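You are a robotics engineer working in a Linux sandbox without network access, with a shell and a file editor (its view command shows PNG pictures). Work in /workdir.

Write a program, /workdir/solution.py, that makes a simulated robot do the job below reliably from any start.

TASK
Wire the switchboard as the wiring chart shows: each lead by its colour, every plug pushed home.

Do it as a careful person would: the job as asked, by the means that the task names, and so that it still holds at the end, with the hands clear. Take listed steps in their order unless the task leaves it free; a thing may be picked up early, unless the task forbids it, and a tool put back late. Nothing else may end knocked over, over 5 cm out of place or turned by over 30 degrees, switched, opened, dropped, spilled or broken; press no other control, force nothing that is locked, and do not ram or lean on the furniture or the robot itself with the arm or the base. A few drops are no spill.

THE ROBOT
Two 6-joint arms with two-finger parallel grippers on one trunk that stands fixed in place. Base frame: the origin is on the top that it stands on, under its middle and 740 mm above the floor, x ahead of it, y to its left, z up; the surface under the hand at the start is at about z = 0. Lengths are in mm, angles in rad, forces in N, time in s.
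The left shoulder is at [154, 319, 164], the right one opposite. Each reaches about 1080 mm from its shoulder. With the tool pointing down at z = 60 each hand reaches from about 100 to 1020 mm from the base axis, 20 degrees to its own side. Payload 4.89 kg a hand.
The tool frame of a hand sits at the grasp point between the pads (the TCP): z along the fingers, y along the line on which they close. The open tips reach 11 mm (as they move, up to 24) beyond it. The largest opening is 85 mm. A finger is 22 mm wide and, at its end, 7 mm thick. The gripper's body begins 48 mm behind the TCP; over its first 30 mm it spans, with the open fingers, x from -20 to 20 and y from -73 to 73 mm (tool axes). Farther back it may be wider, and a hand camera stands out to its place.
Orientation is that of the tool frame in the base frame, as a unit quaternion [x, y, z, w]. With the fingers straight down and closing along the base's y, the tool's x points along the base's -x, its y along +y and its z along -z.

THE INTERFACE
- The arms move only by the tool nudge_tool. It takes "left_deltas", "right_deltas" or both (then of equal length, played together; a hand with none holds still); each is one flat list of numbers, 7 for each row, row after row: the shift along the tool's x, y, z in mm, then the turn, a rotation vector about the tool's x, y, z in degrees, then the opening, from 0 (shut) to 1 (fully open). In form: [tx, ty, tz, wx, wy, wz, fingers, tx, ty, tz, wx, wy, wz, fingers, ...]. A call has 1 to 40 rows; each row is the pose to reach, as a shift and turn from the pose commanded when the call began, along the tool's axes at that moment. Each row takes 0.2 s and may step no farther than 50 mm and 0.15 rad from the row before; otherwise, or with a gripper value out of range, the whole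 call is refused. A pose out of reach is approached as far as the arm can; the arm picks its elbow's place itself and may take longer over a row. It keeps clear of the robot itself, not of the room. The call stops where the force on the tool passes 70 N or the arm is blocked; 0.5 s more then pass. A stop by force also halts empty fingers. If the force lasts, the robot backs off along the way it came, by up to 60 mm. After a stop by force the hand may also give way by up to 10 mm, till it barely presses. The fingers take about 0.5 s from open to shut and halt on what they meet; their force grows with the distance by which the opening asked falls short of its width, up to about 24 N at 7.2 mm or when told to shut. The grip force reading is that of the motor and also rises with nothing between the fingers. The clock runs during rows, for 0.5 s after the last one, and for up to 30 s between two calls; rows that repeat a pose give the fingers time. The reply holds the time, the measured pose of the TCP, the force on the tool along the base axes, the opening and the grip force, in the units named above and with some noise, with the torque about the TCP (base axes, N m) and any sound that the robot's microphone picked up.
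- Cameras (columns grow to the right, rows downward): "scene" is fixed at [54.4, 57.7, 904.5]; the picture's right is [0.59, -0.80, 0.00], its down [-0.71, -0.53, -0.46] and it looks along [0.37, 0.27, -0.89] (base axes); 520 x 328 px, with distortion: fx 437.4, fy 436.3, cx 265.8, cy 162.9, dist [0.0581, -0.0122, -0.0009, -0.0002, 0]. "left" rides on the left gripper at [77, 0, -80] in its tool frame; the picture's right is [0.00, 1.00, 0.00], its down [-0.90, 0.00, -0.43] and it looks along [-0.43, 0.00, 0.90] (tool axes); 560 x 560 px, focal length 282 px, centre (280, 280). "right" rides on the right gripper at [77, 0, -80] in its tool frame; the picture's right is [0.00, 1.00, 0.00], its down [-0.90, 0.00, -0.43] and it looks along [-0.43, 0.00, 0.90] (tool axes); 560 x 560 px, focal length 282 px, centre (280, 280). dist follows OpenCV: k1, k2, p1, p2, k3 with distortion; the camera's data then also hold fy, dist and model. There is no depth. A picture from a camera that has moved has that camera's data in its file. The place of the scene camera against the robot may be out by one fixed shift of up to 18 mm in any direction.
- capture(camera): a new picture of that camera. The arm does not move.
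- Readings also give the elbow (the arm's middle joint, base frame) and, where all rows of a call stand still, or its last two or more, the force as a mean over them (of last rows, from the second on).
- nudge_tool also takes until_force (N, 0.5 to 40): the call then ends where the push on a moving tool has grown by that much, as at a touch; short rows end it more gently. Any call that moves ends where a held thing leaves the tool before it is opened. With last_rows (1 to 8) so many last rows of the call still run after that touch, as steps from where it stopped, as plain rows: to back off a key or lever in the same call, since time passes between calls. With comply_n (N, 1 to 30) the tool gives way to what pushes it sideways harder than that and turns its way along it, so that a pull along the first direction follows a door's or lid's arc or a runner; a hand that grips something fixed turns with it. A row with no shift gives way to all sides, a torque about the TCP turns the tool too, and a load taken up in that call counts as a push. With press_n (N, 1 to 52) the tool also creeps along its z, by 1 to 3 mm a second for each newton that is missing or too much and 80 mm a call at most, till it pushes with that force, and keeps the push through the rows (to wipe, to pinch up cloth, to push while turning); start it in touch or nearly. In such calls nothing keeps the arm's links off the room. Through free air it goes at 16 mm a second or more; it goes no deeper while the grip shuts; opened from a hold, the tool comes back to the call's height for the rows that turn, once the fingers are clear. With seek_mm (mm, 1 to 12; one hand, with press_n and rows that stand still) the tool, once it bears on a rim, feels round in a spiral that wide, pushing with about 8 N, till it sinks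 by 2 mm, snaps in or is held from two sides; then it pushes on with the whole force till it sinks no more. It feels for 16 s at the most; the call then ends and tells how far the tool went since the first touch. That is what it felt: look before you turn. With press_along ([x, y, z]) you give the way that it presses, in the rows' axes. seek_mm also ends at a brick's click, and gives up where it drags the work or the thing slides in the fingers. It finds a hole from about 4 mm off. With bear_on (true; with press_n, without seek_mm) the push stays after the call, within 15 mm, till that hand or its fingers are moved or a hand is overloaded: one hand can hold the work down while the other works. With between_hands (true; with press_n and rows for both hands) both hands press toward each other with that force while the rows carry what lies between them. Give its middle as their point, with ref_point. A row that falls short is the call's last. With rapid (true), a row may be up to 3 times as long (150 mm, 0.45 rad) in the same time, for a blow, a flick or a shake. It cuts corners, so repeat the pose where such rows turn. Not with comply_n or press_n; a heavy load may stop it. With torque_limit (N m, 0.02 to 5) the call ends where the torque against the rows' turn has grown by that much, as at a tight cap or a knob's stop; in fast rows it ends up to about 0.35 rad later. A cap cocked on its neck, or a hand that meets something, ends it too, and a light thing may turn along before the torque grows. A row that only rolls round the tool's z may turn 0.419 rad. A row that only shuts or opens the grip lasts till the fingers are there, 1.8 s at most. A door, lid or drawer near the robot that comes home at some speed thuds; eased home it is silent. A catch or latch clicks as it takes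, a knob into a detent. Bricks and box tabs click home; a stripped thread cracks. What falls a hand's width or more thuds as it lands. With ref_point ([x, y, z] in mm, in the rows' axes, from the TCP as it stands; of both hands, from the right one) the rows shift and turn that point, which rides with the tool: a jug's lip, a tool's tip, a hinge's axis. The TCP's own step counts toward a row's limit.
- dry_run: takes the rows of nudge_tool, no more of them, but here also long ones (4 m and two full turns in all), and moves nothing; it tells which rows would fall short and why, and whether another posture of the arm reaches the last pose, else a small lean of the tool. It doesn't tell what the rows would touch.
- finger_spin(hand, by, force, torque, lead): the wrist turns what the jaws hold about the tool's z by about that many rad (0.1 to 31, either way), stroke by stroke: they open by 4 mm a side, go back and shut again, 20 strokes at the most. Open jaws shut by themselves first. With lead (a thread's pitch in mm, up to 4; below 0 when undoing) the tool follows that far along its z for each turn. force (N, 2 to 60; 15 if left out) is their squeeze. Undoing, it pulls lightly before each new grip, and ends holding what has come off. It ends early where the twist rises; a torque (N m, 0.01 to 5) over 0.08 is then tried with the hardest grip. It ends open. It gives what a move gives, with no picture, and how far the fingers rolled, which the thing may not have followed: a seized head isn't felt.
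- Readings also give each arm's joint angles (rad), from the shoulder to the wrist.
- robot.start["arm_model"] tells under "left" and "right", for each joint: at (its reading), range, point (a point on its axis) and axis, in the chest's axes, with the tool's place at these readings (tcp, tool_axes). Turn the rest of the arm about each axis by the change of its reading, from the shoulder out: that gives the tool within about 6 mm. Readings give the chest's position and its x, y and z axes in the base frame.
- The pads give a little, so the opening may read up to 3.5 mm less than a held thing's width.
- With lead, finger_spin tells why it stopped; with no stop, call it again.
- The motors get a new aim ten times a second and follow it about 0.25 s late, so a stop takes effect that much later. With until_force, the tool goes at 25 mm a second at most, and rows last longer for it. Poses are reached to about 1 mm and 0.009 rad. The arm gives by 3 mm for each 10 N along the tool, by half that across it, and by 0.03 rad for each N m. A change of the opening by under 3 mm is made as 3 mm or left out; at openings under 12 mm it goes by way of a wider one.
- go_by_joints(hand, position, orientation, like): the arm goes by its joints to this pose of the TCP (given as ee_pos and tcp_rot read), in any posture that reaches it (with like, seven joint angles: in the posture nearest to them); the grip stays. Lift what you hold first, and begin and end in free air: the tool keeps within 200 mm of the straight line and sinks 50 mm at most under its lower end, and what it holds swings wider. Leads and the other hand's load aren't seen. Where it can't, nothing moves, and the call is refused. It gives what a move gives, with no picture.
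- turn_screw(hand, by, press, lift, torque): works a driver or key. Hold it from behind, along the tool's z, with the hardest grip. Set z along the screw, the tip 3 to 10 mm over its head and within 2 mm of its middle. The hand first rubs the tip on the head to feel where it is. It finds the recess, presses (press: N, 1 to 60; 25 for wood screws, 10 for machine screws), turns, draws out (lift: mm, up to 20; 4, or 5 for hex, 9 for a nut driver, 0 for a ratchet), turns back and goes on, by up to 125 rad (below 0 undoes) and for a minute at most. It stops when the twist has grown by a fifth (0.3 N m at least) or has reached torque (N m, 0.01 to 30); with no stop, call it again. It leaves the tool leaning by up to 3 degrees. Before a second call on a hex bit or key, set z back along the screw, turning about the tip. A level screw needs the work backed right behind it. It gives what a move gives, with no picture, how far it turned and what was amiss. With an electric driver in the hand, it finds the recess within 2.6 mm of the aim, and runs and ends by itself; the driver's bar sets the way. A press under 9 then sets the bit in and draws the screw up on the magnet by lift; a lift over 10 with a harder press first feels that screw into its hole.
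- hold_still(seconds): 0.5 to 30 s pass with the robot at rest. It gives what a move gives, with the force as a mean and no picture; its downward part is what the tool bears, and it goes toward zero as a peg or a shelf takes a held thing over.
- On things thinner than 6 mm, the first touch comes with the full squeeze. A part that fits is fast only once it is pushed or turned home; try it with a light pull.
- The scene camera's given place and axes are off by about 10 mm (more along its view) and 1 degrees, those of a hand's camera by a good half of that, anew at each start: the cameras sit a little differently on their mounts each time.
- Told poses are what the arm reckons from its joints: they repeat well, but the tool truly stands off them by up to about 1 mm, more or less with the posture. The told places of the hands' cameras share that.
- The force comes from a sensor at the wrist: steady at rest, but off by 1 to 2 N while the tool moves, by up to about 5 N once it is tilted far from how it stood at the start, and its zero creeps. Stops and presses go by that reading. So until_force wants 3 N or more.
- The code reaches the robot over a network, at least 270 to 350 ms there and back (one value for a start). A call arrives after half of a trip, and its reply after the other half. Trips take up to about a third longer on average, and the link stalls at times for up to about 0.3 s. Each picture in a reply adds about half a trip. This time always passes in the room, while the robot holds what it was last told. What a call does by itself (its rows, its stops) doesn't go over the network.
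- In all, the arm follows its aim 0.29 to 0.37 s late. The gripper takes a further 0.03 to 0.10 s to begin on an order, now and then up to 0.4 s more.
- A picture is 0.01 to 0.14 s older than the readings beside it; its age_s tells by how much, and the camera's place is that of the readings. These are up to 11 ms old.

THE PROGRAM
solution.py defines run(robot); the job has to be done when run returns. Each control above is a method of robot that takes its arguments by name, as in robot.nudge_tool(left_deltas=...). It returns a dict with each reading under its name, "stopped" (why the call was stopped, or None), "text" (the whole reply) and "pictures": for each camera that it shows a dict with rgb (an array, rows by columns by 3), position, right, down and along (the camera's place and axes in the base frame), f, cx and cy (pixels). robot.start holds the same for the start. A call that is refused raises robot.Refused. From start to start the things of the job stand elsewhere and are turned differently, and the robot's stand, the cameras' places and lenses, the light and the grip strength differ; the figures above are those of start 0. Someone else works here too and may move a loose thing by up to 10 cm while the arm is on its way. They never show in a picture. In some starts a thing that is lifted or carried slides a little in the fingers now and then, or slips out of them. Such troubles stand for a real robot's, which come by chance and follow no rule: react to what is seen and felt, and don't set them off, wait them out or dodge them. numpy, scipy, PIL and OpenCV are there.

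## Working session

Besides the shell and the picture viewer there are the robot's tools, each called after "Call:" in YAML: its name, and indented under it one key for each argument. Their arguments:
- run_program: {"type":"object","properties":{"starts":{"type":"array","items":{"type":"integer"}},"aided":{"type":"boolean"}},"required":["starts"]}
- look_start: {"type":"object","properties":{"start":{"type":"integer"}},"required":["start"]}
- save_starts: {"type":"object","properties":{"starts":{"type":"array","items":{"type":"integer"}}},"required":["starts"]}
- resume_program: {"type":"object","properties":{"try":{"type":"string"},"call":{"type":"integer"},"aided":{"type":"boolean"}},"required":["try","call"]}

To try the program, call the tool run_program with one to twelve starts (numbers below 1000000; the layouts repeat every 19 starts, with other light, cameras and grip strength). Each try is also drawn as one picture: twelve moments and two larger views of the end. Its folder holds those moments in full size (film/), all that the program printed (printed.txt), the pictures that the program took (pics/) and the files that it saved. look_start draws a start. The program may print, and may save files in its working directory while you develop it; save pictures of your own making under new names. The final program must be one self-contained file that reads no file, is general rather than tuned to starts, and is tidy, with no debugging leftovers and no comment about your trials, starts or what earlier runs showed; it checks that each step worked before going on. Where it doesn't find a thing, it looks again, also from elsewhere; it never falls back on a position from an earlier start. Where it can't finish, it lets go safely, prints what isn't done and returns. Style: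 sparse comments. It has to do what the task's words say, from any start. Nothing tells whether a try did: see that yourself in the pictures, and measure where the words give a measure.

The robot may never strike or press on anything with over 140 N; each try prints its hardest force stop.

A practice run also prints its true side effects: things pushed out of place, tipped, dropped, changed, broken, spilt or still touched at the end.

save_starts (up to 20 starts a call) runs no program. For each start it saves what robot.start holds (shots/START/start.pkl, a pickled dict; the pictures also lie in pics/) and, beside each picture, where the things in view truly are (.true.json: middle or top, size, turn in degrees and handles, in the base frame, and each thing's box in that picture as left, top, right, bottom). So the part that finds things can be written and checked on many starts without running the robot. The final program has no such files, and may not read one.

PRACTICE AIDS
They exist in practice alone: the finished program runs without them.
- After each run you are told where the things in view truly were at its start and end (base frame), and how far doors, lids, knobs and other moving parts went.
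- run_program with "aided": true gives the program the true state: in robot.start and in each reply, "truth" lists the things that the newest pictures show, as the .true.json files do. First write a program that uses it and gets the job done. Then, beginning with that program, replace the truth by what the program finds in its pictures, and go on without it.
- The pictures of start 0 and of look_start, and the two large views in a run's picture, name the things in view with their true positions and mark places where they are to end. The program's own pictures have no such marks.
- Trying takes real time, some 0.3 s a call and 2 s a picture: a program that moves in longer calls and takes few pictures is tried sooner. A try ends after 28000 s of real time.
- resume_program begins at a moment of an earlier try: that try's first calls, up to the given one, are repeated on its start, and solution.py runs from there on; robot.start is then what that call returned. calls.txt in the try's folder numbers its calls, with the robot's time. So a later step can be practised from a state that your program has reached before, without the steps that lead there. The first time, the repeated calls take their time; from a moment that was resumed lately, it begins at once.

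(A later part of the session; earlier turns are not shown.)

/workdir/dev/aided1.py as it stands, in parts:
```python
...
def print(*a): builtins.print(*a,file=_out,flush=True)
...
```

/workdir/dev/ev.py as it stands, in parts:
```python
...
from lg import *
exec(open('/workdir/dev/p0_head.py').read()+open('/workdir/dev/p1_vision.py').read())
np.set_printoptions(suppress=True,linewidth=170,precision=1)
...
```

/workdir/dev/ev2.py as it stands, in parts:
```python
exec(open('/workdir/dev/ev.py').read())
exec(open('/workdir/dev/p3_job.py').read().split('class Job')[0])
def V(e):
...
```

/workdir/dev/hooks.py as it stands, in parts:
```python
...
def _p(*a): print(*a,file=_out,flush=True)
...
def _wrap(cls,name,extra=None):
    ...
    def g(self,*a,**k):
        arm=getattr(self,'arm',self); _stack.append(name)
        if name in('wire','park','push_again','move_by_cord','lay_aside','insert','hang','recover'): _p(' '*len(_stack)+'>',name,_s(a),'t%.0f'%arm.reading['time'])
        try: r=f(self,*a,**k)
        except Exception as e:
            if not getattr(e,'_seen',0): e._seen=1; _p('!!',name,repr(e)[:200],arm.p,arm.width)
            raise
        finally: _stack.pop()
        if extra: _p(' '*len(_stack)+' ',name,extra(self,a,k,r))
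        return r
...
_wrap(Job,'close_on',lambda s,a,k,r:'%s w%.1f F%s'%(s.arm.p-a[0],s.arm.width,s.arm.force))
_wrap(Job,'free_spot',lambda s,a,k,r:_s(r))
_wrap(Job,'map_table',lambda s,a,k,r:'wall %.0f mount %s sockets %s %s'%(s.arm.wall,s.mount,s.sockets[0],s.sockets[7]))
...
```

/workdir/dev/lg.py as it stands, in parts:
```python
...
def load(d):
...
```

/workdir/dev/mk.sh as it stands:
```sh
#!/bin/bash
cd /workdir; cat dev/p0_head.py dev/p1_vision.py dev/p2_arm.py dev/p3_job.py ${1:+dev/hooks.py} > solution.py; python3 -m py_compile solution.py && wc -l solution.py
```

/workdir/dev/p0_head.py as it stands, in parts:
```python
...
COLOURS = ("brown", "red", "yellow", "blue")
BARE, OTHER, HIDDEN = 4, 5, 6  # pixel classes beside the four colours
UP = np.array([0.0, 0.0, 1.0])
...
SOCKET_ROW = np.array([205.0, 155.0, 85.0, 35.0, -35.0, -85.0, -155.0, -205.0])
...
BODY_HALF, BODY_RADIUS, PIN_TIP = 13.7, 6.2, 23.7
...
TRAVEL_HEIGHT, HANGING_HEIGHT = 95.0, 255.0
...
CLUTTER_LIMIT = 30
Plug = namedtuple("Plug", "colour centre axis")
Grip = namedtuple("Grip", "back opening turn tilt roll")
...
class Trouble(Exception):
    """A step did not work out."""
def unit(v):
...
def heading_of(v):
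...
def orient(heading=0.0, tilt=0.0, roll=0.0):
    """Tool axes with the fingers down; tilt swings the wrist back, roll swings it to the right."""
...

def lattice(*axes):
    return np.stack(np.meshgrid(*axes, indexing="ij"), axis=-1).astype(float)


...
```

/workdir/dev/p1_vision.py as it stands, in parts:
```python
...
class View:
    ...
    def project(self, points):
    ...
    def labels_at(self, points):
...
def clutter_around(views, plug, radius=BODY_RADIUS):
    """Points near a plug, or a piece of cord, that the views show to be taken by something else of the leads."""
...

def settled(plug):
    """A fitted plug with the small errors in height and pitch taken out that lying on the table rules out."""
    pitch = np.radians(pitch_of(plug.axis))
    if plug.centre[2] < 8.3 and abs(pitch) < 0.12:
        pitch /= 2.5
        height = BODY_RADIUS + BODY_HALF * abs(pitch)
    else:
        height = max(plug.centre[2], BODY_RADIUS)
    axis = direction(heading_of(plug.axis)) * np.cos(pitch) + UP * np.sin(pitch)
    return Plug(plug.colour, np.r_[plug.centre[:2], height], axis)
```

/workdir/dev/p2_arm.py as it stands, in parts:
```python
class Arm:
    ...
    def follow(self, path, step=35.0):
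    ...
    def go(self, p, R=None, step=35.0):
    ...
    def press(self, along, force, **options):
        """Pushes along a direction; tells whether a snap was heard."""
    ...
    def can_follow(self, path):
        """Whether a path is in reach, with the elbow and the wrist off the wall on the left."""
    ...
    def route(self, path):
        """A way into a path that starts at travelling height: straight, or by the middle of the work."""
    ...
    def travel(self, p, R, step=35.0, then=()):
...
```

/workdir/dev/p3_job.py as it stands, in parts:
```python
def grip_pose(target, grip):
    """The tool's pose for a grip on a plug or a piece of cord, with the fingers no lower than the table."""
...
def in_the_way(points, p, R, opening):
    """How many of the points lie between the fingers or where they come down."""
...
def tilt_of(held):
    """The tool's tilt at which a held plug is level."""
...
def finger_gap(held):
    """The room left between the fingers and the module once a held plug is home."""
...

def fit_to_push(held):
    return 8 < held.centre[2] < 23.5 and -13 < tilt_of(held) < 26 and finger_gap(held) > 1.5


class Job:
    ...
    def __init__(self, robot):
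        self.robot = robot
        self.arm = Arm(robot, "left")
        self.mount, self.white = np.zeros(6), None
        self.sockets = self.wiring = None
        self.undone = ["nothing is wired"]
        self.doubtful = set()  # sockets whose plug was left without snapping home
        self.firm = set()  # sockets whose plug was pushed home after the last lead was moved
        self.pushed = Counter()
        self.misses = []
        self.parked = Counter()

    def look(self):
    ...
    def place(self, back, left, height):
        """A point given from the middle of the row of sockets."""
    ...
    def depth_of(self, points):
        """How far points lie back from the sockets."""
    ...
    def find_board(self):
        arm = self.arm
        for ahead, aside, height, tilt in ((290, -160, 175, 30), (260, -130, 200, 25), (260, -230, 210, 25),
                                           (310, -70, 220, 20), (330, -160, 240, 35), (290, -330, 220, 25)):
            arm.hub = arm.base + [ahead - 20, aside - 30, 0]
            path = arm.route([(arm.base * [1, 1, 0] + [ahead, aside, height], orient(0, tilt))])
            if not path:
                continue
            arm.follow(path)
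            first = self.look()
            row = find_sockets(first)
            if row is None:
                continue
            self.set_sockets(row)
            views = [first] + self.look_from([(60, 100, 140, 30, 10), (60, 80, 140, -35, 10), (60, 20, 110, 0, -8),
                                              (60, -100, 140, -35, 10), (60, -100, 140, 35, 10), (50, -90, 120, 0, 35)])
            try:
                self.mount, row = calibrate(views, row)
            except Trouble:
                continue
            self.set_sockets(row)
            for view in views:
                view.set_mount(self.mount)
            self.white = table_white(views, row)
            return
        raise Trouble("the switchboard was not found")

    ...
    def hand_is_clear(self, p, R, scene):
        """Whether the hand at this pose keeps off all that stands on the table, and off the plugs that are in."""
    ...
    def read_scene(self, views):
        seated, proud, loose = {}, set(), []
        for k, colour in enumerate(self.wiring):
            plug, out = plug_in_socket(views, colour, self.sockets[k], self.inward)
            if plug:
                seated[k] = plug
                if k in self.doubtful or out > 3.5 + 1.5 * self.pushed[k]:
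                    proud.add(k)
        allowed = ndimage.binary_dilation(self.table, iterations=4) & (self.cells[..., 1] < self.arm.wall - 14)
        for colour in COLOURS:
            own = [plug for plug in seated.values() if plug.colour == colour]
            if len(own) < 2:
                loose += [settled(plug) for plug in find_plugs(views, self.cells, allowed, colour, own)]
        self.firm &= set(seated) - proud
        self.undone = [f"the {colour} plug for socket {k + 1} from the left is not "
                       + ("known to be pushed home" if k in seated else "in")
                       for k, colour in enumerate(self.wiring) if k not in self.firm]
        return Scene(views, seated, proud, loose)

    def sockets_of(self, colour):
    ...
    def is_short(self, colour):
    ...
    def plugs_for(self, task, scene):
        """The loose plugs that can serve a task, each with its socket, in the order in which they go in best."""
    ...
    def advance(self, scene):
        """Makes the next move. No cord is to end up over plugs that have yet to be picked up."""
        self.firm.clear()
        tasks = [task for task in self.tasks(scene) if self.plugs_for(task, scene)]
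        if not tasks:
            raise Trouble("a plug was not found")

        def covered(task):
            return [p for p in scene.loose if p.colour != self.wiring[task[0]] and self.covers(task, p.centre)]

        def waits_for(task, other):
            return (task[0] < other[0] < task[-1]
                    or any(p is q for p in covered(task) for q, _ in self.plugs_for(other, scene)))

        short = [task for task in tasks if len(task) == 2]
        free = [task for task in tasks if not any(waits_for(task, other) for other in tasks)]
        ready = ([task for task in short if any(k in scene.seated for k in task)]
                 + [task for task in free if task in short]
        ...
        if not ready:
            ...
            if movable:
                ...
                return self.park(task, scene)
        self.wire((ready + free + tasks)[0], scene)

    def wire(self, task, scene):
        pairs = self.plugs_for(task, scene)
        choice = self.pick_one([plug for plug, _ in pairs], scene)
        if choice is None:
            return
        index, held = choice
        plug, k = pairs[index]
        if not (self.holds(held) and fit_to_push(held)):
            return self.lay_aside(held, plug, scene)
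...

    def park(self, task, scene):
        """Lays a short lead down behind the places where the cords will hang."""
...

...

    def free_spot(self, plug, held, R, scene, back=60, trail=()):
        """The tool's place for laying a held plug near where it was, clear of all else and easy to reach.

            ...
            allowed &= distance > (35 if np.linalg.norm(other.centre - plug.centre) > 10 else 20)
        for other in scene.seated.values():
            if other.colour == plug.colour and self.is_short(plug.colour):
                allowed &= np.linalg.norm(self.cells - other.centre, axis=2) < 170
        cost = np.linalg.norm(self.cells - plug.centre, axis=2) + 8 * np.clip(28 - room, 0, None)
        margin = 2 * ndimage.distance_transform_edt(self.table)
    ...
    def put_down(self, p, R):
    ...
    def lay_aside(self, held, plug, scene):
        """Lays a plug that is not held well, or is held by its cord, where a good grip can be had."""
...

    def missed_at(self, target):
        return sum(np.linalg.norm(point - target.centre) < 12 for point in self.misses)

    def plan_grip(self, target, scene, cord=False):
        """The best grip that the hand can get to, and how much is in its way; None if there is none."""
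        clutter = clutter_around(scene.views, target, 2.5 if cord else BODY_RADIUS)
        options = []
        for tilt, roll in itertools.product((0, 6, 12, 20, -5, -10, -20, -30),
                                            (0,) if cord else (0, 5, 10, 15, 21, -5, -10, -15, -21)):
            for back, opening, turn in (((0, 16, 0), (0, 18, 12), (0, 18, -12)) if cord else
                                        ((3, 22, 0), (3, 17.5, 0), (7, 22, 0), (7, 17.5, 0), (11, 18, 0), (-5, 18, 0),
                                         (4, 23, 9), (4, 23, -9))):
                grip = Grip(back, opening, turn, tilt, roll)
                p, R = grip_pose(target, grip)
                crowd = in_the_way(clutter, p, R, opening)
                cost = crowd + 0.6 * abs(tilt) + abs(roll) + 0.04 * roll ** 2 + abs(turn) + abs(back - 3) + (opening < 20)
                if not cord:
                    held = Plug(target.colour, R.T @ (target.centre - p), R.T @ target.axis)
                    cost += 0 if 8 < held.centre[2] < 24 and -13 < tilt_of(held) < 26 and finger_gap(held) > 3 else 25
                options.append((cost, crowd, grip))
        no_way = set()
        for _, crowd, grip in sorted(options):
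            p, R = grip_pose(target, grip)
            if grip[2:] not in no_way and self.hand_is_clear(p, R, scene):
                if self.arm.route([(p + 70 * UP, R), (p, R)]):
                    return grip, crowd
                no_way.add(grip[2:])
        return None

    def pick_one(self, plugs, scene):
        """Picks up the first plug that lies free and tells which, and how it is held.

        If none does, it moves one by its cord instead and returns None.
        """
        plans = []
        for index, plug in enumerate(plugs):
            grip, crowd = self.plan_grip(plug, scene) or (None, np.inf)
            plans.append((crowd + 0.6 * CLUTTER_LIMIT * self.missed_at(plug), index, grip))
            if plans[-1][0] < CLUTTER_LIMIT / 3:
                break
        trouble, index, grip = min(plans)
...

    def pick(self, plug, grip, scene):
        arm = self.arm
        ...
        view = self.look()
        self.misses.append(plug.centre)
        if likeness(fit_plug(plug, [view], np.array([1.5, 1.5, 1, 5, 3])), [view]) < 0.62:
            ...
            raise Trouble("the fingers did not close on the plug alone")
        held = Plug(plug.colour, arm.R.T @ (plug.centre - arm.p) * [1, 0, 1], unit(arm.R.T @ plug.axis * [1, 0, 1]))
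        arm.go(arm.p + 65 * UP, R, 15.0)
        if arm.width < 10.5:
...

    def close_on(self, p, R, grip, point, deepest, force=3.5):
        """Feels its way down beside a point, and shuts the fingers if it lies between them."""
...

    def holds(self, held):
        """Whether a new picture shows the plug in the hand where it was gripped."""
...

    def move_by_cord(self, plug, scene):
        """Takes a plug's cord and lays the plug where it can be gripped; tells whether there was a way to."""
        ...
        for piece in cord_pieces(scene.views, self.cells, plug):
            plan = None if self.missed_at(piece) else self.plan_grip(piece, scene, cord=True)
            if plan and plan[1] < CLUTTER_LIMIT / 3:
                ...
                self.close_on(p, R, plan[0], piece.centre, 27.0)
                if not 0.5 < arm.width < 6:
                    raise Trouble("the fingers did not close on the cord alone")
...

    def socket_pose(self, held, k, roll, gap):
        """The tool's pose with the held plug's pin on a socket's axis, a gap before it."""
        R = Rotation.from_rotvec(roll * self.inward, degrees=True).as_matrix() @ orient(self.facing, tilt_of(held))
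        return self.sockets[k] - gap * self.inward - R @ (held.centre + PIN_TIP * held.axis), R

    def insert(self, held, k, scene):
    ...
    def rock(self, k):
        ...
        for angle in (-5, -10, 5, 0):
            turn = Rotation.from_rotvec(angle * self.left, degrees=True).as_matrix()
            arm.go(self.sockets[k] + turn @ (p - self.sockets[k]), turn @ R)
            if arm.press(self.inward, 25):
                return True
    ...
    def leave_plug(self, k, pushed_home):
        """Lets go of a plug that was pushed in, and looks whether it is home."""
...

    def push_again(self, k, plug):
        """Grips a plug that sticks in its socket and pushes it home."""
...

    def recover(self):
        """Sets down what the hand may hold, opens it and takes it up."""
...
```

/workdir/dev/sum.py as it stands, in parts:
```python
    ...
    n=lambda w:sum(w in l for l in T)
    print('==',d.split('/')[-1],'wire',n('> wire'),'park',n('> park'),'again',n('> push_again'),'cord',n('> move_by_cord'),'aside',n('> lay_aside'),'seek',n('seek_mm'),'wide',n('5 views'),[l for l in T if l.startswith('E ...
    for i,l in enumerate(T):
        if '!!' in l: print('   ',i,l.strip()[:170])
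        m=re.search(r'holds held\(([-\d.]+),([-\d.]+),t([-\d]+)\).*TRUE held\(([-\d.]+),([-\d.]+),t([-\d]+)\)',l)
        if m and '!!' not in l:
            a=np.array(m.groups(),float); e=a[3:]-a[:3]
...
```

```bash
cd /workdir && python3 dev/sum.py 016; grep -h -A4 "> park" runs/016_start*/out.txt >/dev/null; for d in runs/016_start*; do grep -A7 "> park" $d/out.txt | grep -E "hanging|read_scene" | cut -c1-80 | tr '\n' ' '; echo; done
```

```text
== 016_start26 wire 44 park 1 again 0 cord 38 aside 0 seek 0 wide 12 ["END cpu 279 ['the brown plug for socket 1 from the left is not known to be pushed home', 'the blue plug for socket 2 from the left is not known to be pushed home', 'the brown plug for socket 3 from the left is not in', 'the red plug for socket 4 from the left is not known to be pushed home', 'the red plug for socket 5 from the left is not known to be pushed home', 'the yellow plug for socket 6 from the left is not known to be pushed home', 'the yellow plug for socket 7 from the left is not known to be pushed home', 'the blue plug for socket 8 from the left is not in']"]
    70 !! wire Trouble('a plug is out of reach') [280.3  90.5 220.7] 85.2
    78 !! close_on Trouble('a finger came down on something') [334.3 491.3  30.1] 18.0
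    85 !! wire Trouble('a plug is out of reach') [279.9  91.6 221.1] 85.2
    92 !! wire Trouble('a plug is out of reach') [270.6 315.2 248.9] 85.2
    99 !! wire Trouble('a plug is out of reach') [280.7  90.4 219.9] 85.2
    106 !! wire Trouble('a plug is out of reach') [300.3 398.9 221. ] 85.2
    113 !! wire Trouble('a plug is out of reach') [280.8  90.4 220.6] 85.2
    121 !! wire Trouble('a plug is out of reach') [300.8 399.6 220.8] 85.2
    130 !! wire Trouble('a plug is out of reach') [280.6  91.  220.7] 85.2
    139 !! wire Trouble('a plug is out of reach') [301.3 399.3 219.9] 85.2
    148 !! wire Trouble('a plug is out of reach') [270.8 315.1 249.5] 85.2
    156 !! wire Trouble('a plug is out of reach') [271.2 314.8 247.7] 85.2
    164 !! wire Trouble('a plug is out of reach') [270.1 315.1 249.2] 85.2
    172 !! wire Trouble('a plug is out of reach') [280.6  91.2 221.4] 85.2
    179 !! wire Trouble('a plug is out of reach') [301.2 400.7 221.1] 85.2
    186 !! wire Trouble('a plug is out of reach') [280.7  90.1 221. ] 85.2
    194 !! wire Trouble('a plug is out of reach') [301.  399.7 220.7] 85.2
    200 !! wire Trouble('a plug is out of reach') [281.2  90.7 221. ] 85.2
    207 !! wire Trouble('a plug is out of reach') [301.4 400.4 220.3] 85.2
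    214 !! wire Trouble('a plug is out of reach') [280.7  90.7 220.8] 85.2
    222 !! wire Trouble('a plug is out of reach') [299.9 398.9 219.1] 85.2
    230 !! wire Trouble('a plug is out of reach') [280.   91.  220.5] 85.2
    236 !! wire Trouble('a plug is out of reach') [300.8 399.7 220.5] 85.2
    245 !! wire Trouble('a plug is out of reach') [269.3 315.4 249.8] 85.2
    253 !! wire Trouble('a plug is out of reach') [280.   90.7 219.7] 85.2
    261 !! wire Trouble('a plug is out of reach') [301.4 400.1 220.5] 85.2
    269 !! wire Trouble('a plug is out of reach') [269.1 315.1 250.2] 85.2
    277 !! wire Trouble('a plug is out of reach') [280.1  90.8 220.5] 85.2
    285 !! wire Trouble('a plug is out of reach') [300.6 399.7 220. ] 85.2
    291 !! wire Trouble('a plug is out of reach') [280.4  90.4 220.9] 85.2
    302 !! wire Trouble('a plug is out of reach') [270.1 315.4 249.3] 85.2
    311 !! wire Trouble('a plug is out of reach') [269.6 315.1 249. ] 85.2
    319 !! wire Trouble('a plug is out of reach') [280.3  90.2 221.3] 85.2
    327 !! wire Trouble('a plug is out of reach') [270.6 315.1 247.8] 85.2
    335 !! wire Trouble('a plug is out of reach') [280.1  90.6 219.9] 85.2
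    345 !! wire Trouble('a plug is out of reach') [269.9 315.  248. ] 85.2
    353 !! wire Trouble('a plug is out of reach') [270.9 314.6 250.1] 85.2
    360 !! wire Trouble('a plug is out of reach') [280.3  91.7 220.9] 85.2
    FINAL 8 [('brown plug', [376.0, 418.0, 13.0], 180.0, 58), ('blue plug', [395.0, -3.0, 7.0], -82.0, 90)]
== 016_start47 wire 9 park 1 again 7 cord 1 aside 1 seek 0 wide 0 ['END cpu 44 []']
    48 hold err holds held(-2.6,18.4,t-0) TRUE held(-2.1,16.2,t-2) w12.0
    FINAL 8 [('red plug', [416.0, 221.0, 36.0], -93.0, 91)]
== 016_start102 wire 8 park 1 again 7 cord 0 aside 0 seek 0 wide 0 ['END cpu 48 []']
== 016_start2031 wire 8 park 1 again 7 cord 0 aside 0 seek 0 wide 0 ['END cpu 42 []']
== 016_start3007 wire 8 park 1 again 7 cord 0 aside 0 seek 0 wide 0 ['END cpu 46 []']
== 016_start4444 wire 8 park 1 again 7 cord 0 aside 0 seek 0 wide 0 ['END cpu 46 []']
== 016_start5120 wire 44 park 1 again 0 cord 38 aside 1 seek 0 wide 0 ["END cpu 210 ['the brown plug for socket 1 from the left is not in', 'the blue plug for socket 2 from the left is not in', 'the brown plug for socket 3 from the left is not in', 'the red plug for socket 4 from the left is not in', 'the red plug for socket 5 from the left is not known to be pushed home', 'the yellow plug for socket 6 from the left is not known to be pushed home', 'the yellow plug for socket 7 from the left is not known to be pushed home', 'the blue plug for socket 8 from the left is not in']"]
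    45 !! close_on Trouble('a finger came down on something') [343.7 191.4  27.8] 17.9
    50 !! close_on Trouble('a finger came down on something') [344.1 191.   27.4] 18.5
    56 !! close_on Trouble('a finger came down on something') [348.1 200.   34.1] 18.5
    62 !! close_on Trouble('a finger came down on something') [347.6 199.8  34.7] 18.5
    69 !! close_on Trouble('a finger came down on something') [347.6 199.2  34.4] 18.5
    75 !! close_on Trouble('a finger came down on something') [348.  198.3  34.1] 17.9
    81 !! close_on Trouble('a finger came down on something') [348.6 199.5  34.1] 18.5
    87 !! close_on Trouble('a finger came down on something') [347.8 198.3  34.1] 17.9
    94 !! close_on Trouble('a finger came down on something') [348.3 198.4  34.2] 18.5
    100 !! close_on Trouble('a finger came down on something') [348.2 198.   34.2] 17.9
    107 !! close_on Trouble('a finger came down on something') [347.9 198.3  34.2] 17.9
    113 !! close_on Trouble('a finger came down on something') [347.9 198.2  34.2] 17.6
    119 !! close_on Trouble('a finger came down on something') [348.4 198.1  34. ] 17.9
    125 !! close_on Trouble('a finger came down on something') [347.8 198.5  34.5] 17.6
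    131 !! close_on Trouble('a finger came down on something') [348.1 197.9  34.2] 17.9
    137 !! close_on Trouble('a finger came down on something') [348.4 198.1  34.3] 17.6
    143 !! close_on Trouble('a finger came down on something') [348.2 197.7  34.2] 18.5
    149 !! close_on Trouble('a finger came down on something') [348.7 197.8  34.4] 17.9
    155 !! close_on Trouble('a finger came down on something') [347.8 197.1  34.1] 17.9
    161 !! close_on Trouble('a finger came down on something') [347.9 198.   34.3] 17.9
    167 !! close_on Trouble('a finger came down on something') [348.5 197.6  34.3] 17.6
    173 !! close_on Trouble('a finger came down on something') [348.6 197.6  34.3] 17.6
    179 !! close_on Trouble('a finger came down on something') [348.3 197.3  34.1] 18.5
    185 !! close_on Trouble('a finger came down on something') [347.8 198.1  34.5] 17.6
    191 !! close_on Trouble('a finger came down on something') [347.8 197.7  34.2] 17.9
    197 !! close_on Trouble('a finger came down on something') [347.  197.   34.2] 17.9
    203 !! close_on Trouble('a finger came down on something') [347.1 192.5  31.2] 17.9
    209 !! close_on Trouble('a finger came down on something') [346.9 193.4  31.8] 18.5
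    215 !! close_on Trouble('a finger came down on something') [348.2 197.4  34.4] 17.9
    221 !! close_on Trouble('a finger came down on something') [346.4 193.5  31.6] 17.9
    227 !! close_on Trouble('a finger came down on something') [347.8 192.5  31.5] 17.9
    233 !! close_on Trouble('a finger came down on something') [347.4 192.6  31.6] 17.6
    239 !! close_on Trouble('a finger came down on something') [347.4 192.4  31.5] 18.5
    245 !! close_on Trouble('a finger came down on something') [346.7 193.1  31.6] 17.9
    251 !! close_on Trouble('a finger came down on something') [346.5 192.7  31.5] 18.5
    257 !! close_on Trouble('a finger came down on something') [347.2 192.5  31.3] 17.9
    263 !! close_on Trouble('a finger came down on something') [347.9 197.1  34.2] 17.9
    270 !! close_on Trouble('a finger came down on something') [347.  192.6  31.7] 17.9
    276 !! close_on Trouble('a finger came down on something') [347.1 192.4  31.6] 18.5
    283 !! close_on Trouble('a finger came down on something') [347.  191.8  31.2] 17.6
    FINAL 6 [('red plug', [349.0, 203.0, 7.0], 170.0, 90), ('brown plug', [226.0, 73.0, 7.0], -127.0, 90), ('blue plug', [364.0, 220.0, 7.0], -171.0, 87), ('blue plug', [394.0, 14.0, 7.0], -89.0, 90)]
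== 016_start6001 wire 8 park 1 again 7 cord 0 aside 0 seek 0 wide 0 ['END cpu 49 []']
     hanging [229.3  91.5 255. ]     read_scene 3 views in proud[] [br(240,147,6 h-3 p-0) br(209,44,6 h-30 p-1) re 
     hanging [238.  145.2 254.3]     read_scene 3 views in proud[] [br(239,202,6 h-5 p-0) br(242,169,6 h18 p-1) re 
     hanging [228.2  96.6 255. ]     read_scene 3 views in proud[] [br(234,190,6 h67 p-0) br(242,156,8 h-3 p-8) re 
     hanging [237.4 140.6 255.1]     read_scene 3 views in proud[] [br(241,200,6 h4 p0) br(264,189,6 h37 p-0) re(3 
     hanging [236.8 134.7 255. ]     read_scene 3 views in proud[] [br(238,196,6 h-4 p0) br(243,173,6 h27 p-1) re( 
     hanging [258.  132.7 255.1]     read_scene 3 views in proud[] [br(259,186,6 h2 p-1) br(234,57,6 h-39 p1) re(3 
     hanging [254.5 144.7 255.2]     read_scene 3 views in proud[] [br(257,201,6 h1 p-0) br(225,75,6 h-38 p1) re(3 
     hanging [248.5 102.5 254.6]     read_scene 3 views in proud[] [br(248,58,6 h-22 p1) br(250,160,7 h-0 p-2) re( 
```

```bash
cd /workdir
python3 - <<'EOF'
s=open('/workdir/dev/sum.py').read()
s=s.replace("[l for l in T if l.startswith('END')])","[l[:11]+(' NOT DONE' if len(l)>20 else '') for l in T if l.startswith('END')]); shown=0")
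s=s.replace("if '!!' in l: print('   ',i,l.strip()[:170])","if '!!' in l:\n            shown+=1\n            if shown<7: print('   ',i,l.strip()[:150])")
open('/workdir/dev/sum.py','w').write(s)
EOF
cat > dev/seq.py <<'EOF'
# usage: seq.py run t0 t1 [y] -> middle survey views
import sys; exec(open('/workdir/dev/ev2.py').read())
L=load(sys.argv[1]); y=float(sys.argv[4]) if len(sys.argv)>4 else 255
E=[e for e in L if e['tag']=='survey' and abs(e['p'][1]-y)<30 and abs(e['p'][2]-225)<10 and float(sys.argv[2])<=e['time']<=float(sys.argv[3])]
ims=[]
for e in E[:12]:
    im=bgr(e)[0:330,:].copy(); im=cv2.resize(im,None,fx=0.75,fy=0.75,interpolation=cv2.INTER_AREA); cv2.putText(im,'t%.0f'%e['time'],(3,14),0,0.5,(0,255,0),1); ims.append(im)
while len(ims)%4: ims.append(ims[0]*0)
cv2.imwrite('/workdir/v/show.png',np.vstack([np.hstack(ims[i:i+4]) for i in range(0,len(ims),4)]))
EOF
f(){ sed -n "$2" runs/016_start$1/out.txt | grep -v "close_on \[\|out 1" | cut -c1-150; echo ---; }; f 26 55,80p; f 5120 27,52p; python3 dev/seq.py 016_start26 40 440; cp v/show.png v/a.png; python3 dev/seq.py 016_start5120 170 300; python3 -c "
import cv2,numpy as np
cv2.imwrite('v/show.png',np.vstack([cv2.imread('v/a.png'),cv2.imread('v/show.png')]))"
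```

```text
  > wire [[0 2] ] t349
    plan_grip br(235,190,6 h67 p-1) [G(3, 17.5, 0, 0, 0) 1]
    holds held(-2.3,17.9,t1) TRUE held(-1.8,18.2,t-0) w12.0
   > hang [[370.7 400.4   0. ] 1.3] t366
     hanging [370.4 400.1 255.8] 
   > insert [held(-2.3,17.9,t1) 0 ] t372
     holds held(-2.3,17.9,t1) TRUE held(-2.1,17.6,t-0) w12.0
     press 21  SNAP [413.9 457.2  53.8] F[-20.2  -1.7   5.7]
   read_scene 3 views in013456 proud[] [br(366,418,18 h-100 p-10) bl(396,-3,6 h6 p-1)]
  > wire [[0 2] ] t399
    plan_grip br(366,418,18 h-100 p-10) None
   > move_by_cord [br(366,418,18 h-100 p-10) ] t399
     plan_grip br(436,474,2 h-99 p-0) None
     plan_grip br(467,500,2 h-159 p-0) None
!! wire Trouble('a plug is out of reach') [280.3  90.5 220.7] 85.2
 > recover [] t399
   read_scene 3 views in013456 proud[] [bl(396,-3,6 h7 p-0)]
   read_scene 5 views in013456 proud[] [br(366,419,15 h-101 p-12) bl(396,-3,6 h7 p-0)]
  > wire [[0 2] ] t423
    plan_grip br(366,419,15 h-101 p-12) None
   > move_by_cord [br(366,419,15 h-101 p-12) ] t423
     plan_grip br(331,500,2 h-83 p-0) [G(0, 18, 12, -20, 0) 7]
!! close_on Trouble('a finger came down on something') [334.3 491.3  30.1] 18.0
 > recover [] t441
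---
   read_scene 3 views in56 proud[] [br(256,201,6 h0 p-0) br(225,74,6 h-38 p0) re(359,417,6 h-36 p-0) re(325,360,6 h-36 p0) bl(362,469,6 h6 p-1) bl(393
  > wire [[3 4] ] t185
    plan_grip re(325,360,6 h-36 p0) [G(3, 22, 0, 0, 0) 0]
    holds held(-2.8,17.9,t-0) TRUE held(-4.2,18.3,t0) w12.0
   > insert [held(-2.8,17.9,t-0) 4 ] t203
     holds held(-2.8,17.9,t-0) TRUE held(-4.3,18.6,t-0) w12.0
     press 21  SNAP [412.7 220.2  54.5] F[-18.6  -3.7   4.7]
   read_scene 3 views in456 proud[] [br(256,201,6 h0 p-1) br(225,74,6 h-38 p0) re(366,201,6 h-89 p-0) bl(393,15,6 h-1 p-1) bl(381,213,7 h-66 p-2)]
  > wire [[3 4] ] t227
    plan_grip re(366,201,6 h-89 p-0) [G(-5, 18, 0, -10, 15) 16]
    holds held(5.2,24.5,t-10) TRUE held(3.0,24.8,t-10) w12.3
   > lay_aside [held(5.2,24.5,t-10) re(366,201,6 h-89 p-0) ] t250
     free_spot [350.  199.7  25. ]
   read_scene 3 views in456 proud[] [br(256,201,6 h1 p-0) br(225,74,6 h-38 p0) re(348,208,7 h-97 p2) bl(393,15,6 h-0 p-0) bl(362,225,7 h-77 p-2)]
  > wire [[3 4] ] t270
    plan_grip re(348,208,7 h-97 p2) [G(-5, 18, 0, -30, 5) 4]
!! close_on Trouble('a finger came down on something') [343.7 191.4  27.8] 17.9
 > recover [] t285
   read_scene 3 views in456 proud[] [br(256,201,6 h1 p-0) br(225,75,6 h-38 p0) re(348,209,7 h-96 p1) bl(393,15,6 h-0 p-0) bl(361,225,9 h-78 p-2)]
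  > wire [[3 4] ] t296
    plan_grip re(348,209,7 h-96 p1) [G(-5, 18, 0, -30, 5) 4]
!! close_on Trouble('a finger came down on something') [344.1 191.   27.4] 18.5
 > recover [] t310
---
```

View /workdir/v/show.png

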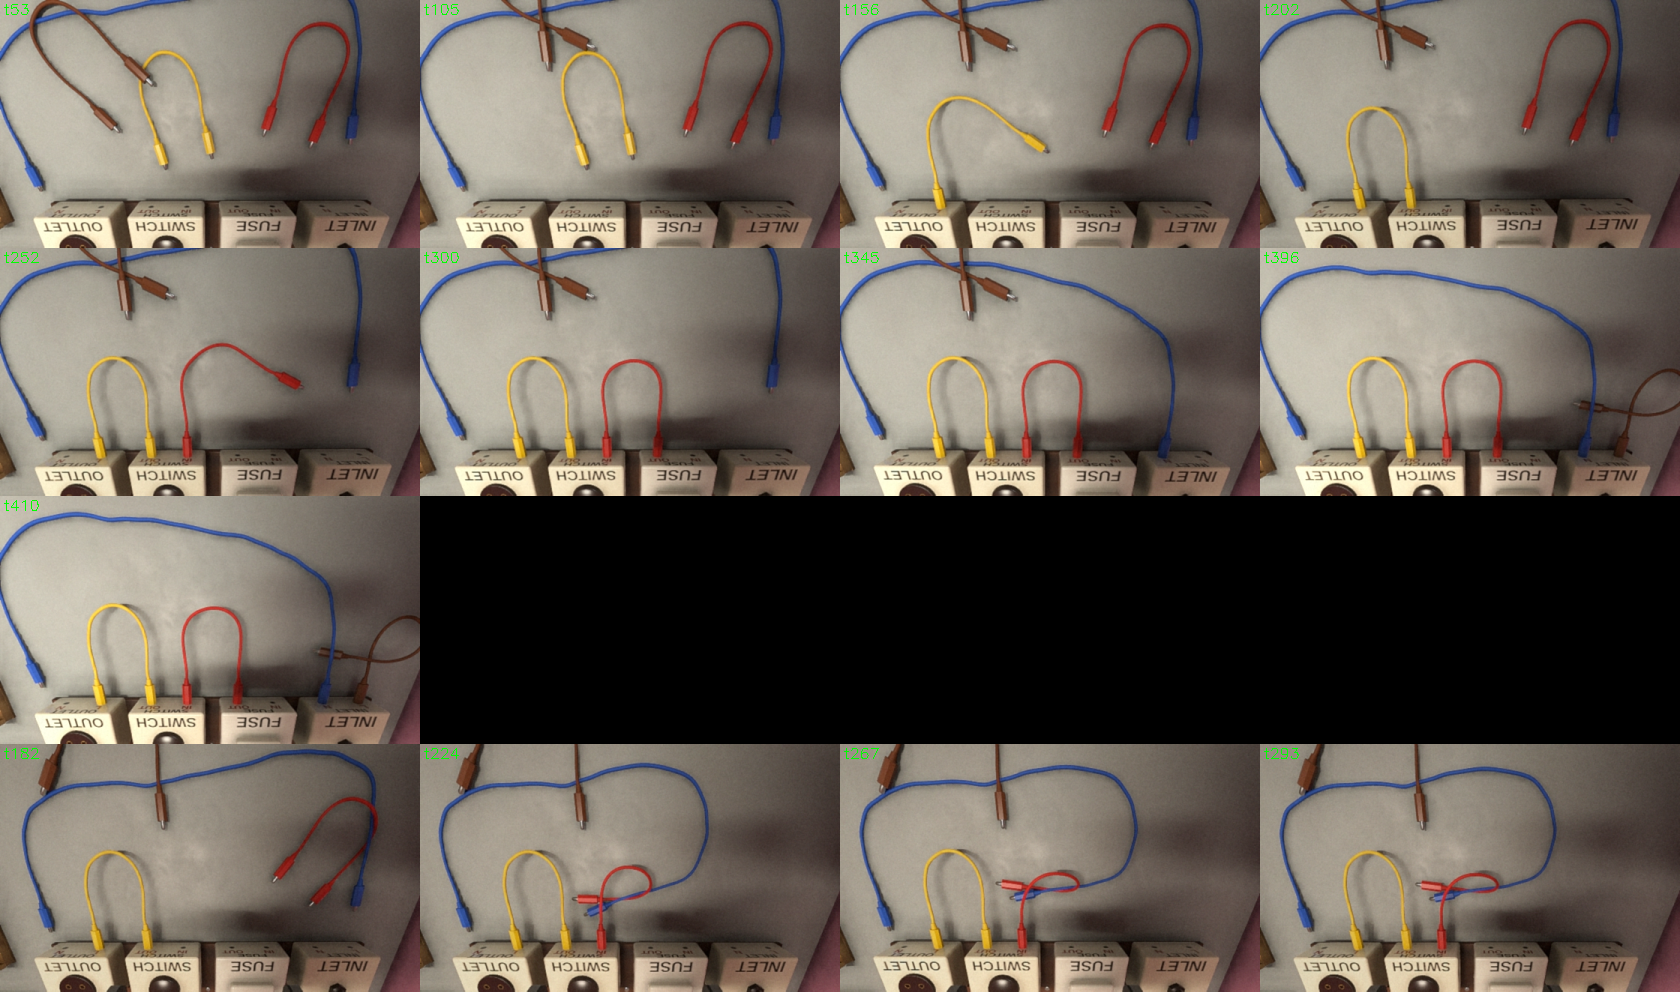

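```bash
cd /workdir && python3 - <<'EOF'
def rep(a,b):
    global s
    assert s.count(a)==1,(s.count(a),a); s=s.replace(a,b)
def between(a,b,new):
    global s
    i=s.index(a); j=s.index(b,i); s=s[:i]+new+s[j:]
p='/workdir/dev/p1_vision.py'; s=open(p).read()
rep('''def settled(plug):''','''def touches_others(views, cells, colour):
    """Whether a lead crosses another one, or lies against it."""
    labels = np.array([view.labels_at(cells + 2 * UP) for view in views])
    own = (labels == COLOURS.index(colour)).sum(axis=0) > 1
    others = ((labels < BARE) & (labels != COLOURS.index(colour))).sum(axis=0) > 1
    parts, _ = ndimage.label(ndimage.binary_dilation(own, iterations=2))
    return np.count_nonzero(others & (np.bincount(parts.ravel())[parts] > 150) & (parts > 0)) > 4


def cord_bend(view, plug):
    """How far to the left a hanging plug's cord swings, in pixels."""
    parts, _ = ndimage.label(view.labels == COLOURS.index(plug.colour), np.ones((3, 3)))
    column, row = np.rint(view.project(plug.centre - 19 * plug.axis)).astype(int)
    rows, columns = np.nonzero((parts == parts[row, column]) & (parts > 0))
    behind = columns[rows < row - 25]
    return float(np.median(behind) - column) if len(behind) > 100 else 0.0


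def settled(plug):''')
open(p,'w').write(s)

p='/workdir/dev/p3_job.py'; s=open(p).read()
rep('''        self.parked = Counter()
''','''        self.parked, self.restarts, self.failures = Counter(), Counter(), Counter()
''')
rep('''        self.firm &= set(seated) - proud
        self.undone = [f"the {colour} plug for socket {k + 1} from the left is not "
                       + ("known to be pushed home" if k in seated else "in")
                       for k, colour in enumerate(self.wiring) if k not in self.firm]
''','''        self.firm &= set(seated) - proud
        done = self.firm if len(seated) == len(self.sockets) else set(seated) - proud
        self.undone = [f"the {colour} plug for socket {k + 1} from the left is not home"
                       for k, colour in enumerate(self.wiring) if k not in done]
''')
between('''        tasks = [task for task in self.tasks(scene) if self.plugs_for''','''        def covered(task)''','''        for task in self.tasks(scene):
            if self.partner_astray(task, scene) and self.may_start_over(task, scene):
                return self.start_over(task, scene)
        tasks = [task for task in self.tasks(scene) if self.plugs_for(task, scene)]
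        if not tasks:
            raise Trouble("a plug was not found")

''')
between('''        self.wire((ready + free + tasks)[0], scene)''','''    def park(self''','''        task = min(ready + free + tasks, key=lambda t: self.failures[t[0]] // 4)
        self.failures[task[0]] += 1
        self.wire(task, scene)

    def partner_astray(self, task, scene):
        """Whether a short lead is in at one end, and its other plug is not seen on the side of its socket."""
        filled = [k for k in task if k in scene.seated]
        return bool(filled) and not any(
            (plug.centre - self.sockets[filled[0]]) @ unit(self.sockets[k] - self.sockets[filled[0]]) > 5
            for plug, k in self.plugs_for(task, scene))

    def may_start_over(self, task, scene):
        return any(k in scene.seated for k in task) and self.restarts[task[0]] < 4

    def start_over(self, task, scene):
        """Draws a short lead's first plug again, lifts the whole lead free and puts the plug back."""
        arm = self.arm
        self.restarts[task[0]] += 1
        k = next(k for k in task if k in scene.seated)
        held = self.grip_seated(scene.seated[k], 3, 3.5)
        arm.go(arm.p - 30 * self.inward, step=4.0)
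        self.insert(held, self.hang_before(task, held, k), scene)

    def wire(self, task, scene):
        pairs = self.plugs_for(task, scene)
        trouble, index, grip = self.easiest([plug for plug, _ in pairs], scene)
        plug, k = pairs[index]
        if trouble > CLUTTER_LIMIT and self.may_start_over(task, scene):
            return self.start_over(task, scene)
        if trouble > CLUTTER_LIMIT and self.move_by_cord(plug, scene):
            return
        held = self.pick(plug, grip, scene)
        if not (self.holds(held) and fit_to_push(held)):
            return self.lay_aside(held, plug, scene)
        if len(task) == 2 and not any(j in scene.seated for j in task):
            trails_well = index == 0 and len(pairs) == 2 and np.linalg.norm(pairs[1][0].centre - self.sockets[k]) < 260
            if not trails_well or touches_others(scene.views, self.cells, plug.colour):
                k = self.hang_before(task, held, k)
        self.insert(held, k, scene)

''')
between('''        choice = self.pick_one([plug for plug, _ in pairs], scene)
        if choice is None:
            return
        index, held = choice
        plug, k = pairs[index]
        side =''','''    def free_spot(self''','''        trouble, index, grip = self.easiest([plug for plug, _ in pairs], scene)
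        plug, k = pairs[index]
        if trouble > CLUTTER_LIMIT and self.move_by_cord(plug, scene):
            return
        held = self.pick(plug, grip, scene)
        side = self.left * (-1 if k == task[0] else 1)  # the lead keeps its bend, and lands that way
        trail = [aside * side - back * self.inward for back, aside in ((60, 0), (100, 70), (60, 150), (0, 150))]
        R = orient(self.facing, tilt_of(held))
        p = self.free_spot(plug, held, R, scene, 170, trail)
        self.hang(p + 100 * side - 10 * self.inward, tilt_of(held))
        self.put_down(p, R)

    def hang(self, point, tilt):
        """Lifts the held lead clear of the others and takes it over a point; tells whether the hand is upright."""
        arm = self.arm
        start, heading = arm.p, heading_of(-arm.R[:, 0])
        for last, share, first in itertools.product((0, 15, 30), (0.0, 0.3, 0.6, 1.0), (0, 15, 30)):
            stops = ((start + share * (point - start), orient(heading), first), (point, orient(self.facing, tilt), last))
            path = [(p * [1, 1, 0] + HANGING_HEIGHT * UP, turned(R, self.inward, lean)) for p, R, lean in stops]
            if arm.can_follow(path):
                arm.follow(path, 15.0)
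                return last == 0
        return False

    def hang_before(self, task, held, k):
        """Hangs the held lead in front of its sockets, and tells which of them suits the way it bends."""
        arm = self.arm
        if self.hang(self.place(60, SOCKET_ROW[task].mean(), 0), tilt_of(held)):
            bend = cord_bend(self.look(), Plug(held.colour, arm.p + arm.R @ held.centre, arm.R @ held.axis))
            if abs(bend) > 4:
                k = task[1] if bend > 0 else task[0]
            arm.travel(self.place(60, SOCKET_ROW[k] + (-60 if k == task[0] else 60), HANGING_HEIGHT), arm.R, 8.0)
        return k

''')
rep('''        for other in scene.seated.values():
            if other.colour == plug.colour and self.is_short(plug.colour):
                allowed &= np.linalg.norm(self.cells - other.centre, axis=2) < 170
''','''        for k, other in scene.seated.items():
            pair = self.sockets_of(other.colour)
            toward = (self.cells - other.centre) @ unit(self.sockets[sum(pair) - k] - self.sockets[k])
            if other.colour == plug.colour and self.is_short(plug.colour):
                allowed &= (toward > 45) & (np.linalg.norm(self.cells - other.centre, axis=2) < 170)
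            allowed &= (np.abs(toward) > 40) | (self.depth_of(self.cells) > 155)
''')
between('''    def missed_at(self''','''    def pick(self''','''    def missed_at(self, target):
        """The grips that have failed on what lies at this place."""
        return [grip for point, grip in self.misses if np.linalg.norm(point - target.centre) < 12]

    def plan_grip(self, target, scene, cord=False):
        """The best grip that the hand can get to, and how much speaks against it."""
        clutter = clutter_around(scene.views, target, 2.5 if cord else BODY_RADIUS)
        missed = self.missed_at(target)
        options = []
        for tilt, roll in itertools.product((0, 6, 12, 20, -5, -10, -20, -30),
                                            (0,) if cord else (0, 5, 10, 15, 21, -5, -10, -15, -21)):
            for back, opening, turn in (((0, 16, 0), (0, 18, 12), (0, 18, -12)) if cord else
                                        ((3, 22, 0), (3, 17.5, 0), (7, 22, 0), (7, 17.5, 0), (11, 18, 0), (-5, 18, 0),
                                         (4, 23, 9), (4, 23, -9))):
                grip = Grip(back, opening, turn, tilt, roll)
                p, R = grip_pose(target, grip)
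                held = Plug(target.colour, R.T @ (target.centre - p), R.T @ target.axis)
                if held.centre[2] < (26.5 if cord else 24.5) and grip not in missed:
                    trouble = in_the_way(clutter, p, R, opening) + 25 * (not cord and not fit_to_push(held, 3.0))
                    strain = 0.6 * abs(tilt) + abs(roll) + 0.04 * roll ** 2 + abs(turn) + abs(back - 3) + (opening < 20)
                    options.append((trouble + strain, trouble + 0.6 * CLUTTER_LIMIT * len(missed), grip))
        no_way = set()
        for _, trouble, grip in sorted(options):
            p, R = grip_pose(target, grip)
            if grip[2:] not in no_way and self.hand_is_clear(p, R, scene):
                if self.arm.route([(p + 70 * UP, R), (p, R)]):
                    return grip, trouble
                no_way.add(grip[2:])
        return None, np.inf

    def easiest(self, plugs, scene):
        """The first of the plugs that lies free, else the least hindered: its trouble, index and grip."""
        plans = []
        for index, plug in enumerate(plugs):
            grip, trouble = self.plan_grip(plug, scene)
            plans.append((trouble, index, grip))
            if trouble < CLUTTER_LIMIT / 2:
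                break
        return min(plans)

''')
rep('''        arm = self.arm
        p, R = grip_pose(plug, grip)
        arm.opening = grip.opening
        arm.travel''','''        """Picks a plug up from the table, and tells how it is held."""
        if grip is None:
            raise Trouble("a plug is out of reach")
        arm = self.arm
        p, R = grip_pose(plug, grip)
        arm.opening = grip.opening
        arm.travel''')
rep('self.misses.append(plug.centre)','self.misses.append((plug.centre, grip))')
rep('''        held = Plug(plug.colour, arm.R.T @ (plug.centre - arm.p) * [1, 0, 1], unit(arm.R.T @ plug.axis * [1, 0, 1]))
''','''        held = self.in_hand(plug)
''')
rep('''    def holds(self''','''    def in_hand(self, plug):
        """A plug's pose in the tool frame once the fingers have shut on it."""
        R = self.arm.R
        return Plug(plug.colour, R.T @ (plug.centre - self.arm.p) * [1, 0, 1], unit(R.T @ plug.axis * [1, 0, 1]))

    def holds(self''')
between('''            plan = None if self.missed_at(piece)''','''                if not 0.5 < arm.width < 6''','''            grip, trouble = self.plan_grip(piece, scene, cord=True)
            if trouble < CLUTTER_LIMIT / 2:
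                p, R = grip_pose(piece, grip)
                self.misses.append((piece.centre, grip))
                arm.opening = grip.opening
                arm.travel(p + 70 * UP, R, then=[(p, R)])
                self.close_on(p, R, grip, piece.centre, 27.0)
''')
rep('''def fit_to_push(held):
    return 8 < held.centre[2] < 23.5 and -13 < tilt_of(held) < 26 and finger_gap(held) > 1.5''','''def fit_to_push(held, gap=1.5):
    return 8 < held.centre[2] < 24 and -13 < tilt_of(held) < 26 and finger_gap(held) > gap''')
rep('''R = Rotation.from_rotvec(roll * self.inward, degrees=True).as_matrix() @ orient(self.facing, tilt_of(held))''','''R = turned(orient(self.facing, tilt_of(held)), self.inward, roll)''')
rep('''            turn = Rotation.from_rotvec(angle * self.left, degrees=True).as_matrix()
            arm.go(self.sockets[k] + turn @ (p - self.sockets[k]), turn @ R)
''','''            arm.go(self.sockets[k] + turned(p - self.sockets[k], self.left, angle), turned(R, self.left, angle))
''')
between('    def push_again(self','    def recover(self','''    def grip_seated(self, plug, back, force):
        """Grips a plug that sticks in its socket, and tells how it is held."""
        arm = self.arm
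        for roll in (0, 5, 10, 15):
            grip = Grip(back, 20, 0, 0, roll)
            p, R = grip_pose(plug, grip)
            path = arm.route([(p + 55 * UP, R), (p, R), (p + 10 * self.inward, R), (p - 30 * self.inward, R)])
            if path:
                arm.opening = grip.opening
                arm.follow(path[:-3])
                self.close_on(p, R, grip, plug.centre, 22.0, force)
                if arm.width < 10.5:
                    raise Trouble("the fingers did not close on the plug")
                return self.in_hand(plug)
        raise Trouble("the hand has no clear way to the socket")

    def push_again(self, k, plug):
        self.pushed[k] += 1
        self.grip_seated(plug, 4 if self.pushed[k] % 2 else 7, 2.0 + 2.0 * self.pushed[k])
        self.arm.press(self.inward, 25)
        self.leave_plug(k, True)

''')
open(p,'w').write(s)
p='/workdir/dev/p0_head.py'; s=open(p).read()
rep('''def lattice(''','''def turned(thing, axis, angle):
    return Rotation.from_rotvec(angle * axis, degrees=True).as_matrix() @ thing


def lattice(''')
open(p,'w').write(s)
p='/workdir/dev/hooks.py'; s=open(p).read()
rep("""_wrap(Job,'free_spot'""","""_wrap(Job,'hang_before',lambda s,a,k,r:'%s->%s%s'%(a[2],r,'' if a[2]==r else ' !! other socket'))
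_wrap(Job,'start_over',lambda s,a,k,r:'!! done')
_cb=cord_bend
def cord_bend(*a):
    r=_cb(*a); _p('     bend',r); return r
_wrap(Job,'free_spot'""")
rep("'hang','recover'):","'hang','recover','start_over'):")
open(p,'w').write(s)
EOF
dev/mk.sh h; cat > /tmp/a.py <<'EOF'
exec(open('/workdir/dev/ev2.py').read())
import glob
for d in sorted(glob.glob('/workdir/runs/01[34]_start*'),key=lambda d:int(d.split('start')[1])):
    L=load(d.split('/')[-1]); S=[e for e in L if e['tag']=='survey']
    cells=lattice(430+np.arange(-420,140,2),255+np.arange(-440,380,2),[0])[:,:,0]
    cells=cells[:204,70:-42]
    out=[]
    for i in (0,3):
        vs=[V(e) for e in S[i:i+3]]; out.append([c for c in COLOURS if touches_others(vs,cells,c)])
    print(d.split('/')[-1],out)
EOF
python3 /tmp/a.py
```

```text
1262 solution.py
013_start1 [[], []]
013_start2 [[], []]
013_start3 [['brown', 'blue'], []]
013_start4 [['brown', 'blue'], ['brown']]
013_start5 [[], ['blue']]
013_start6 [[], []]
014_start7 [['brown', 'yellow', 'blue'], ['brown', 'yellow']]
014_start8 [[], []]
014_start9 [['blue'], ['brown', 'red', 'blue']]
014_start10 [[], []]
014_start11 [[], []]
014_start12 [['brown', 'blue'], []]
014_start13 [['brown', 'yellow'], []]
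014_start14 [['yellow', 'blue'], ['brown', 'yellow', 'blue']]
014_start15 [['brown', 'blue'], []]
014_start16 [['brown', 'yellow'], []]
014_start17 [['brown', 'blue'], ['brown', 'blue']]
014_start18 [['red', 'yellow'], ['brown', 'red', 'yellow', 'blue']]
```

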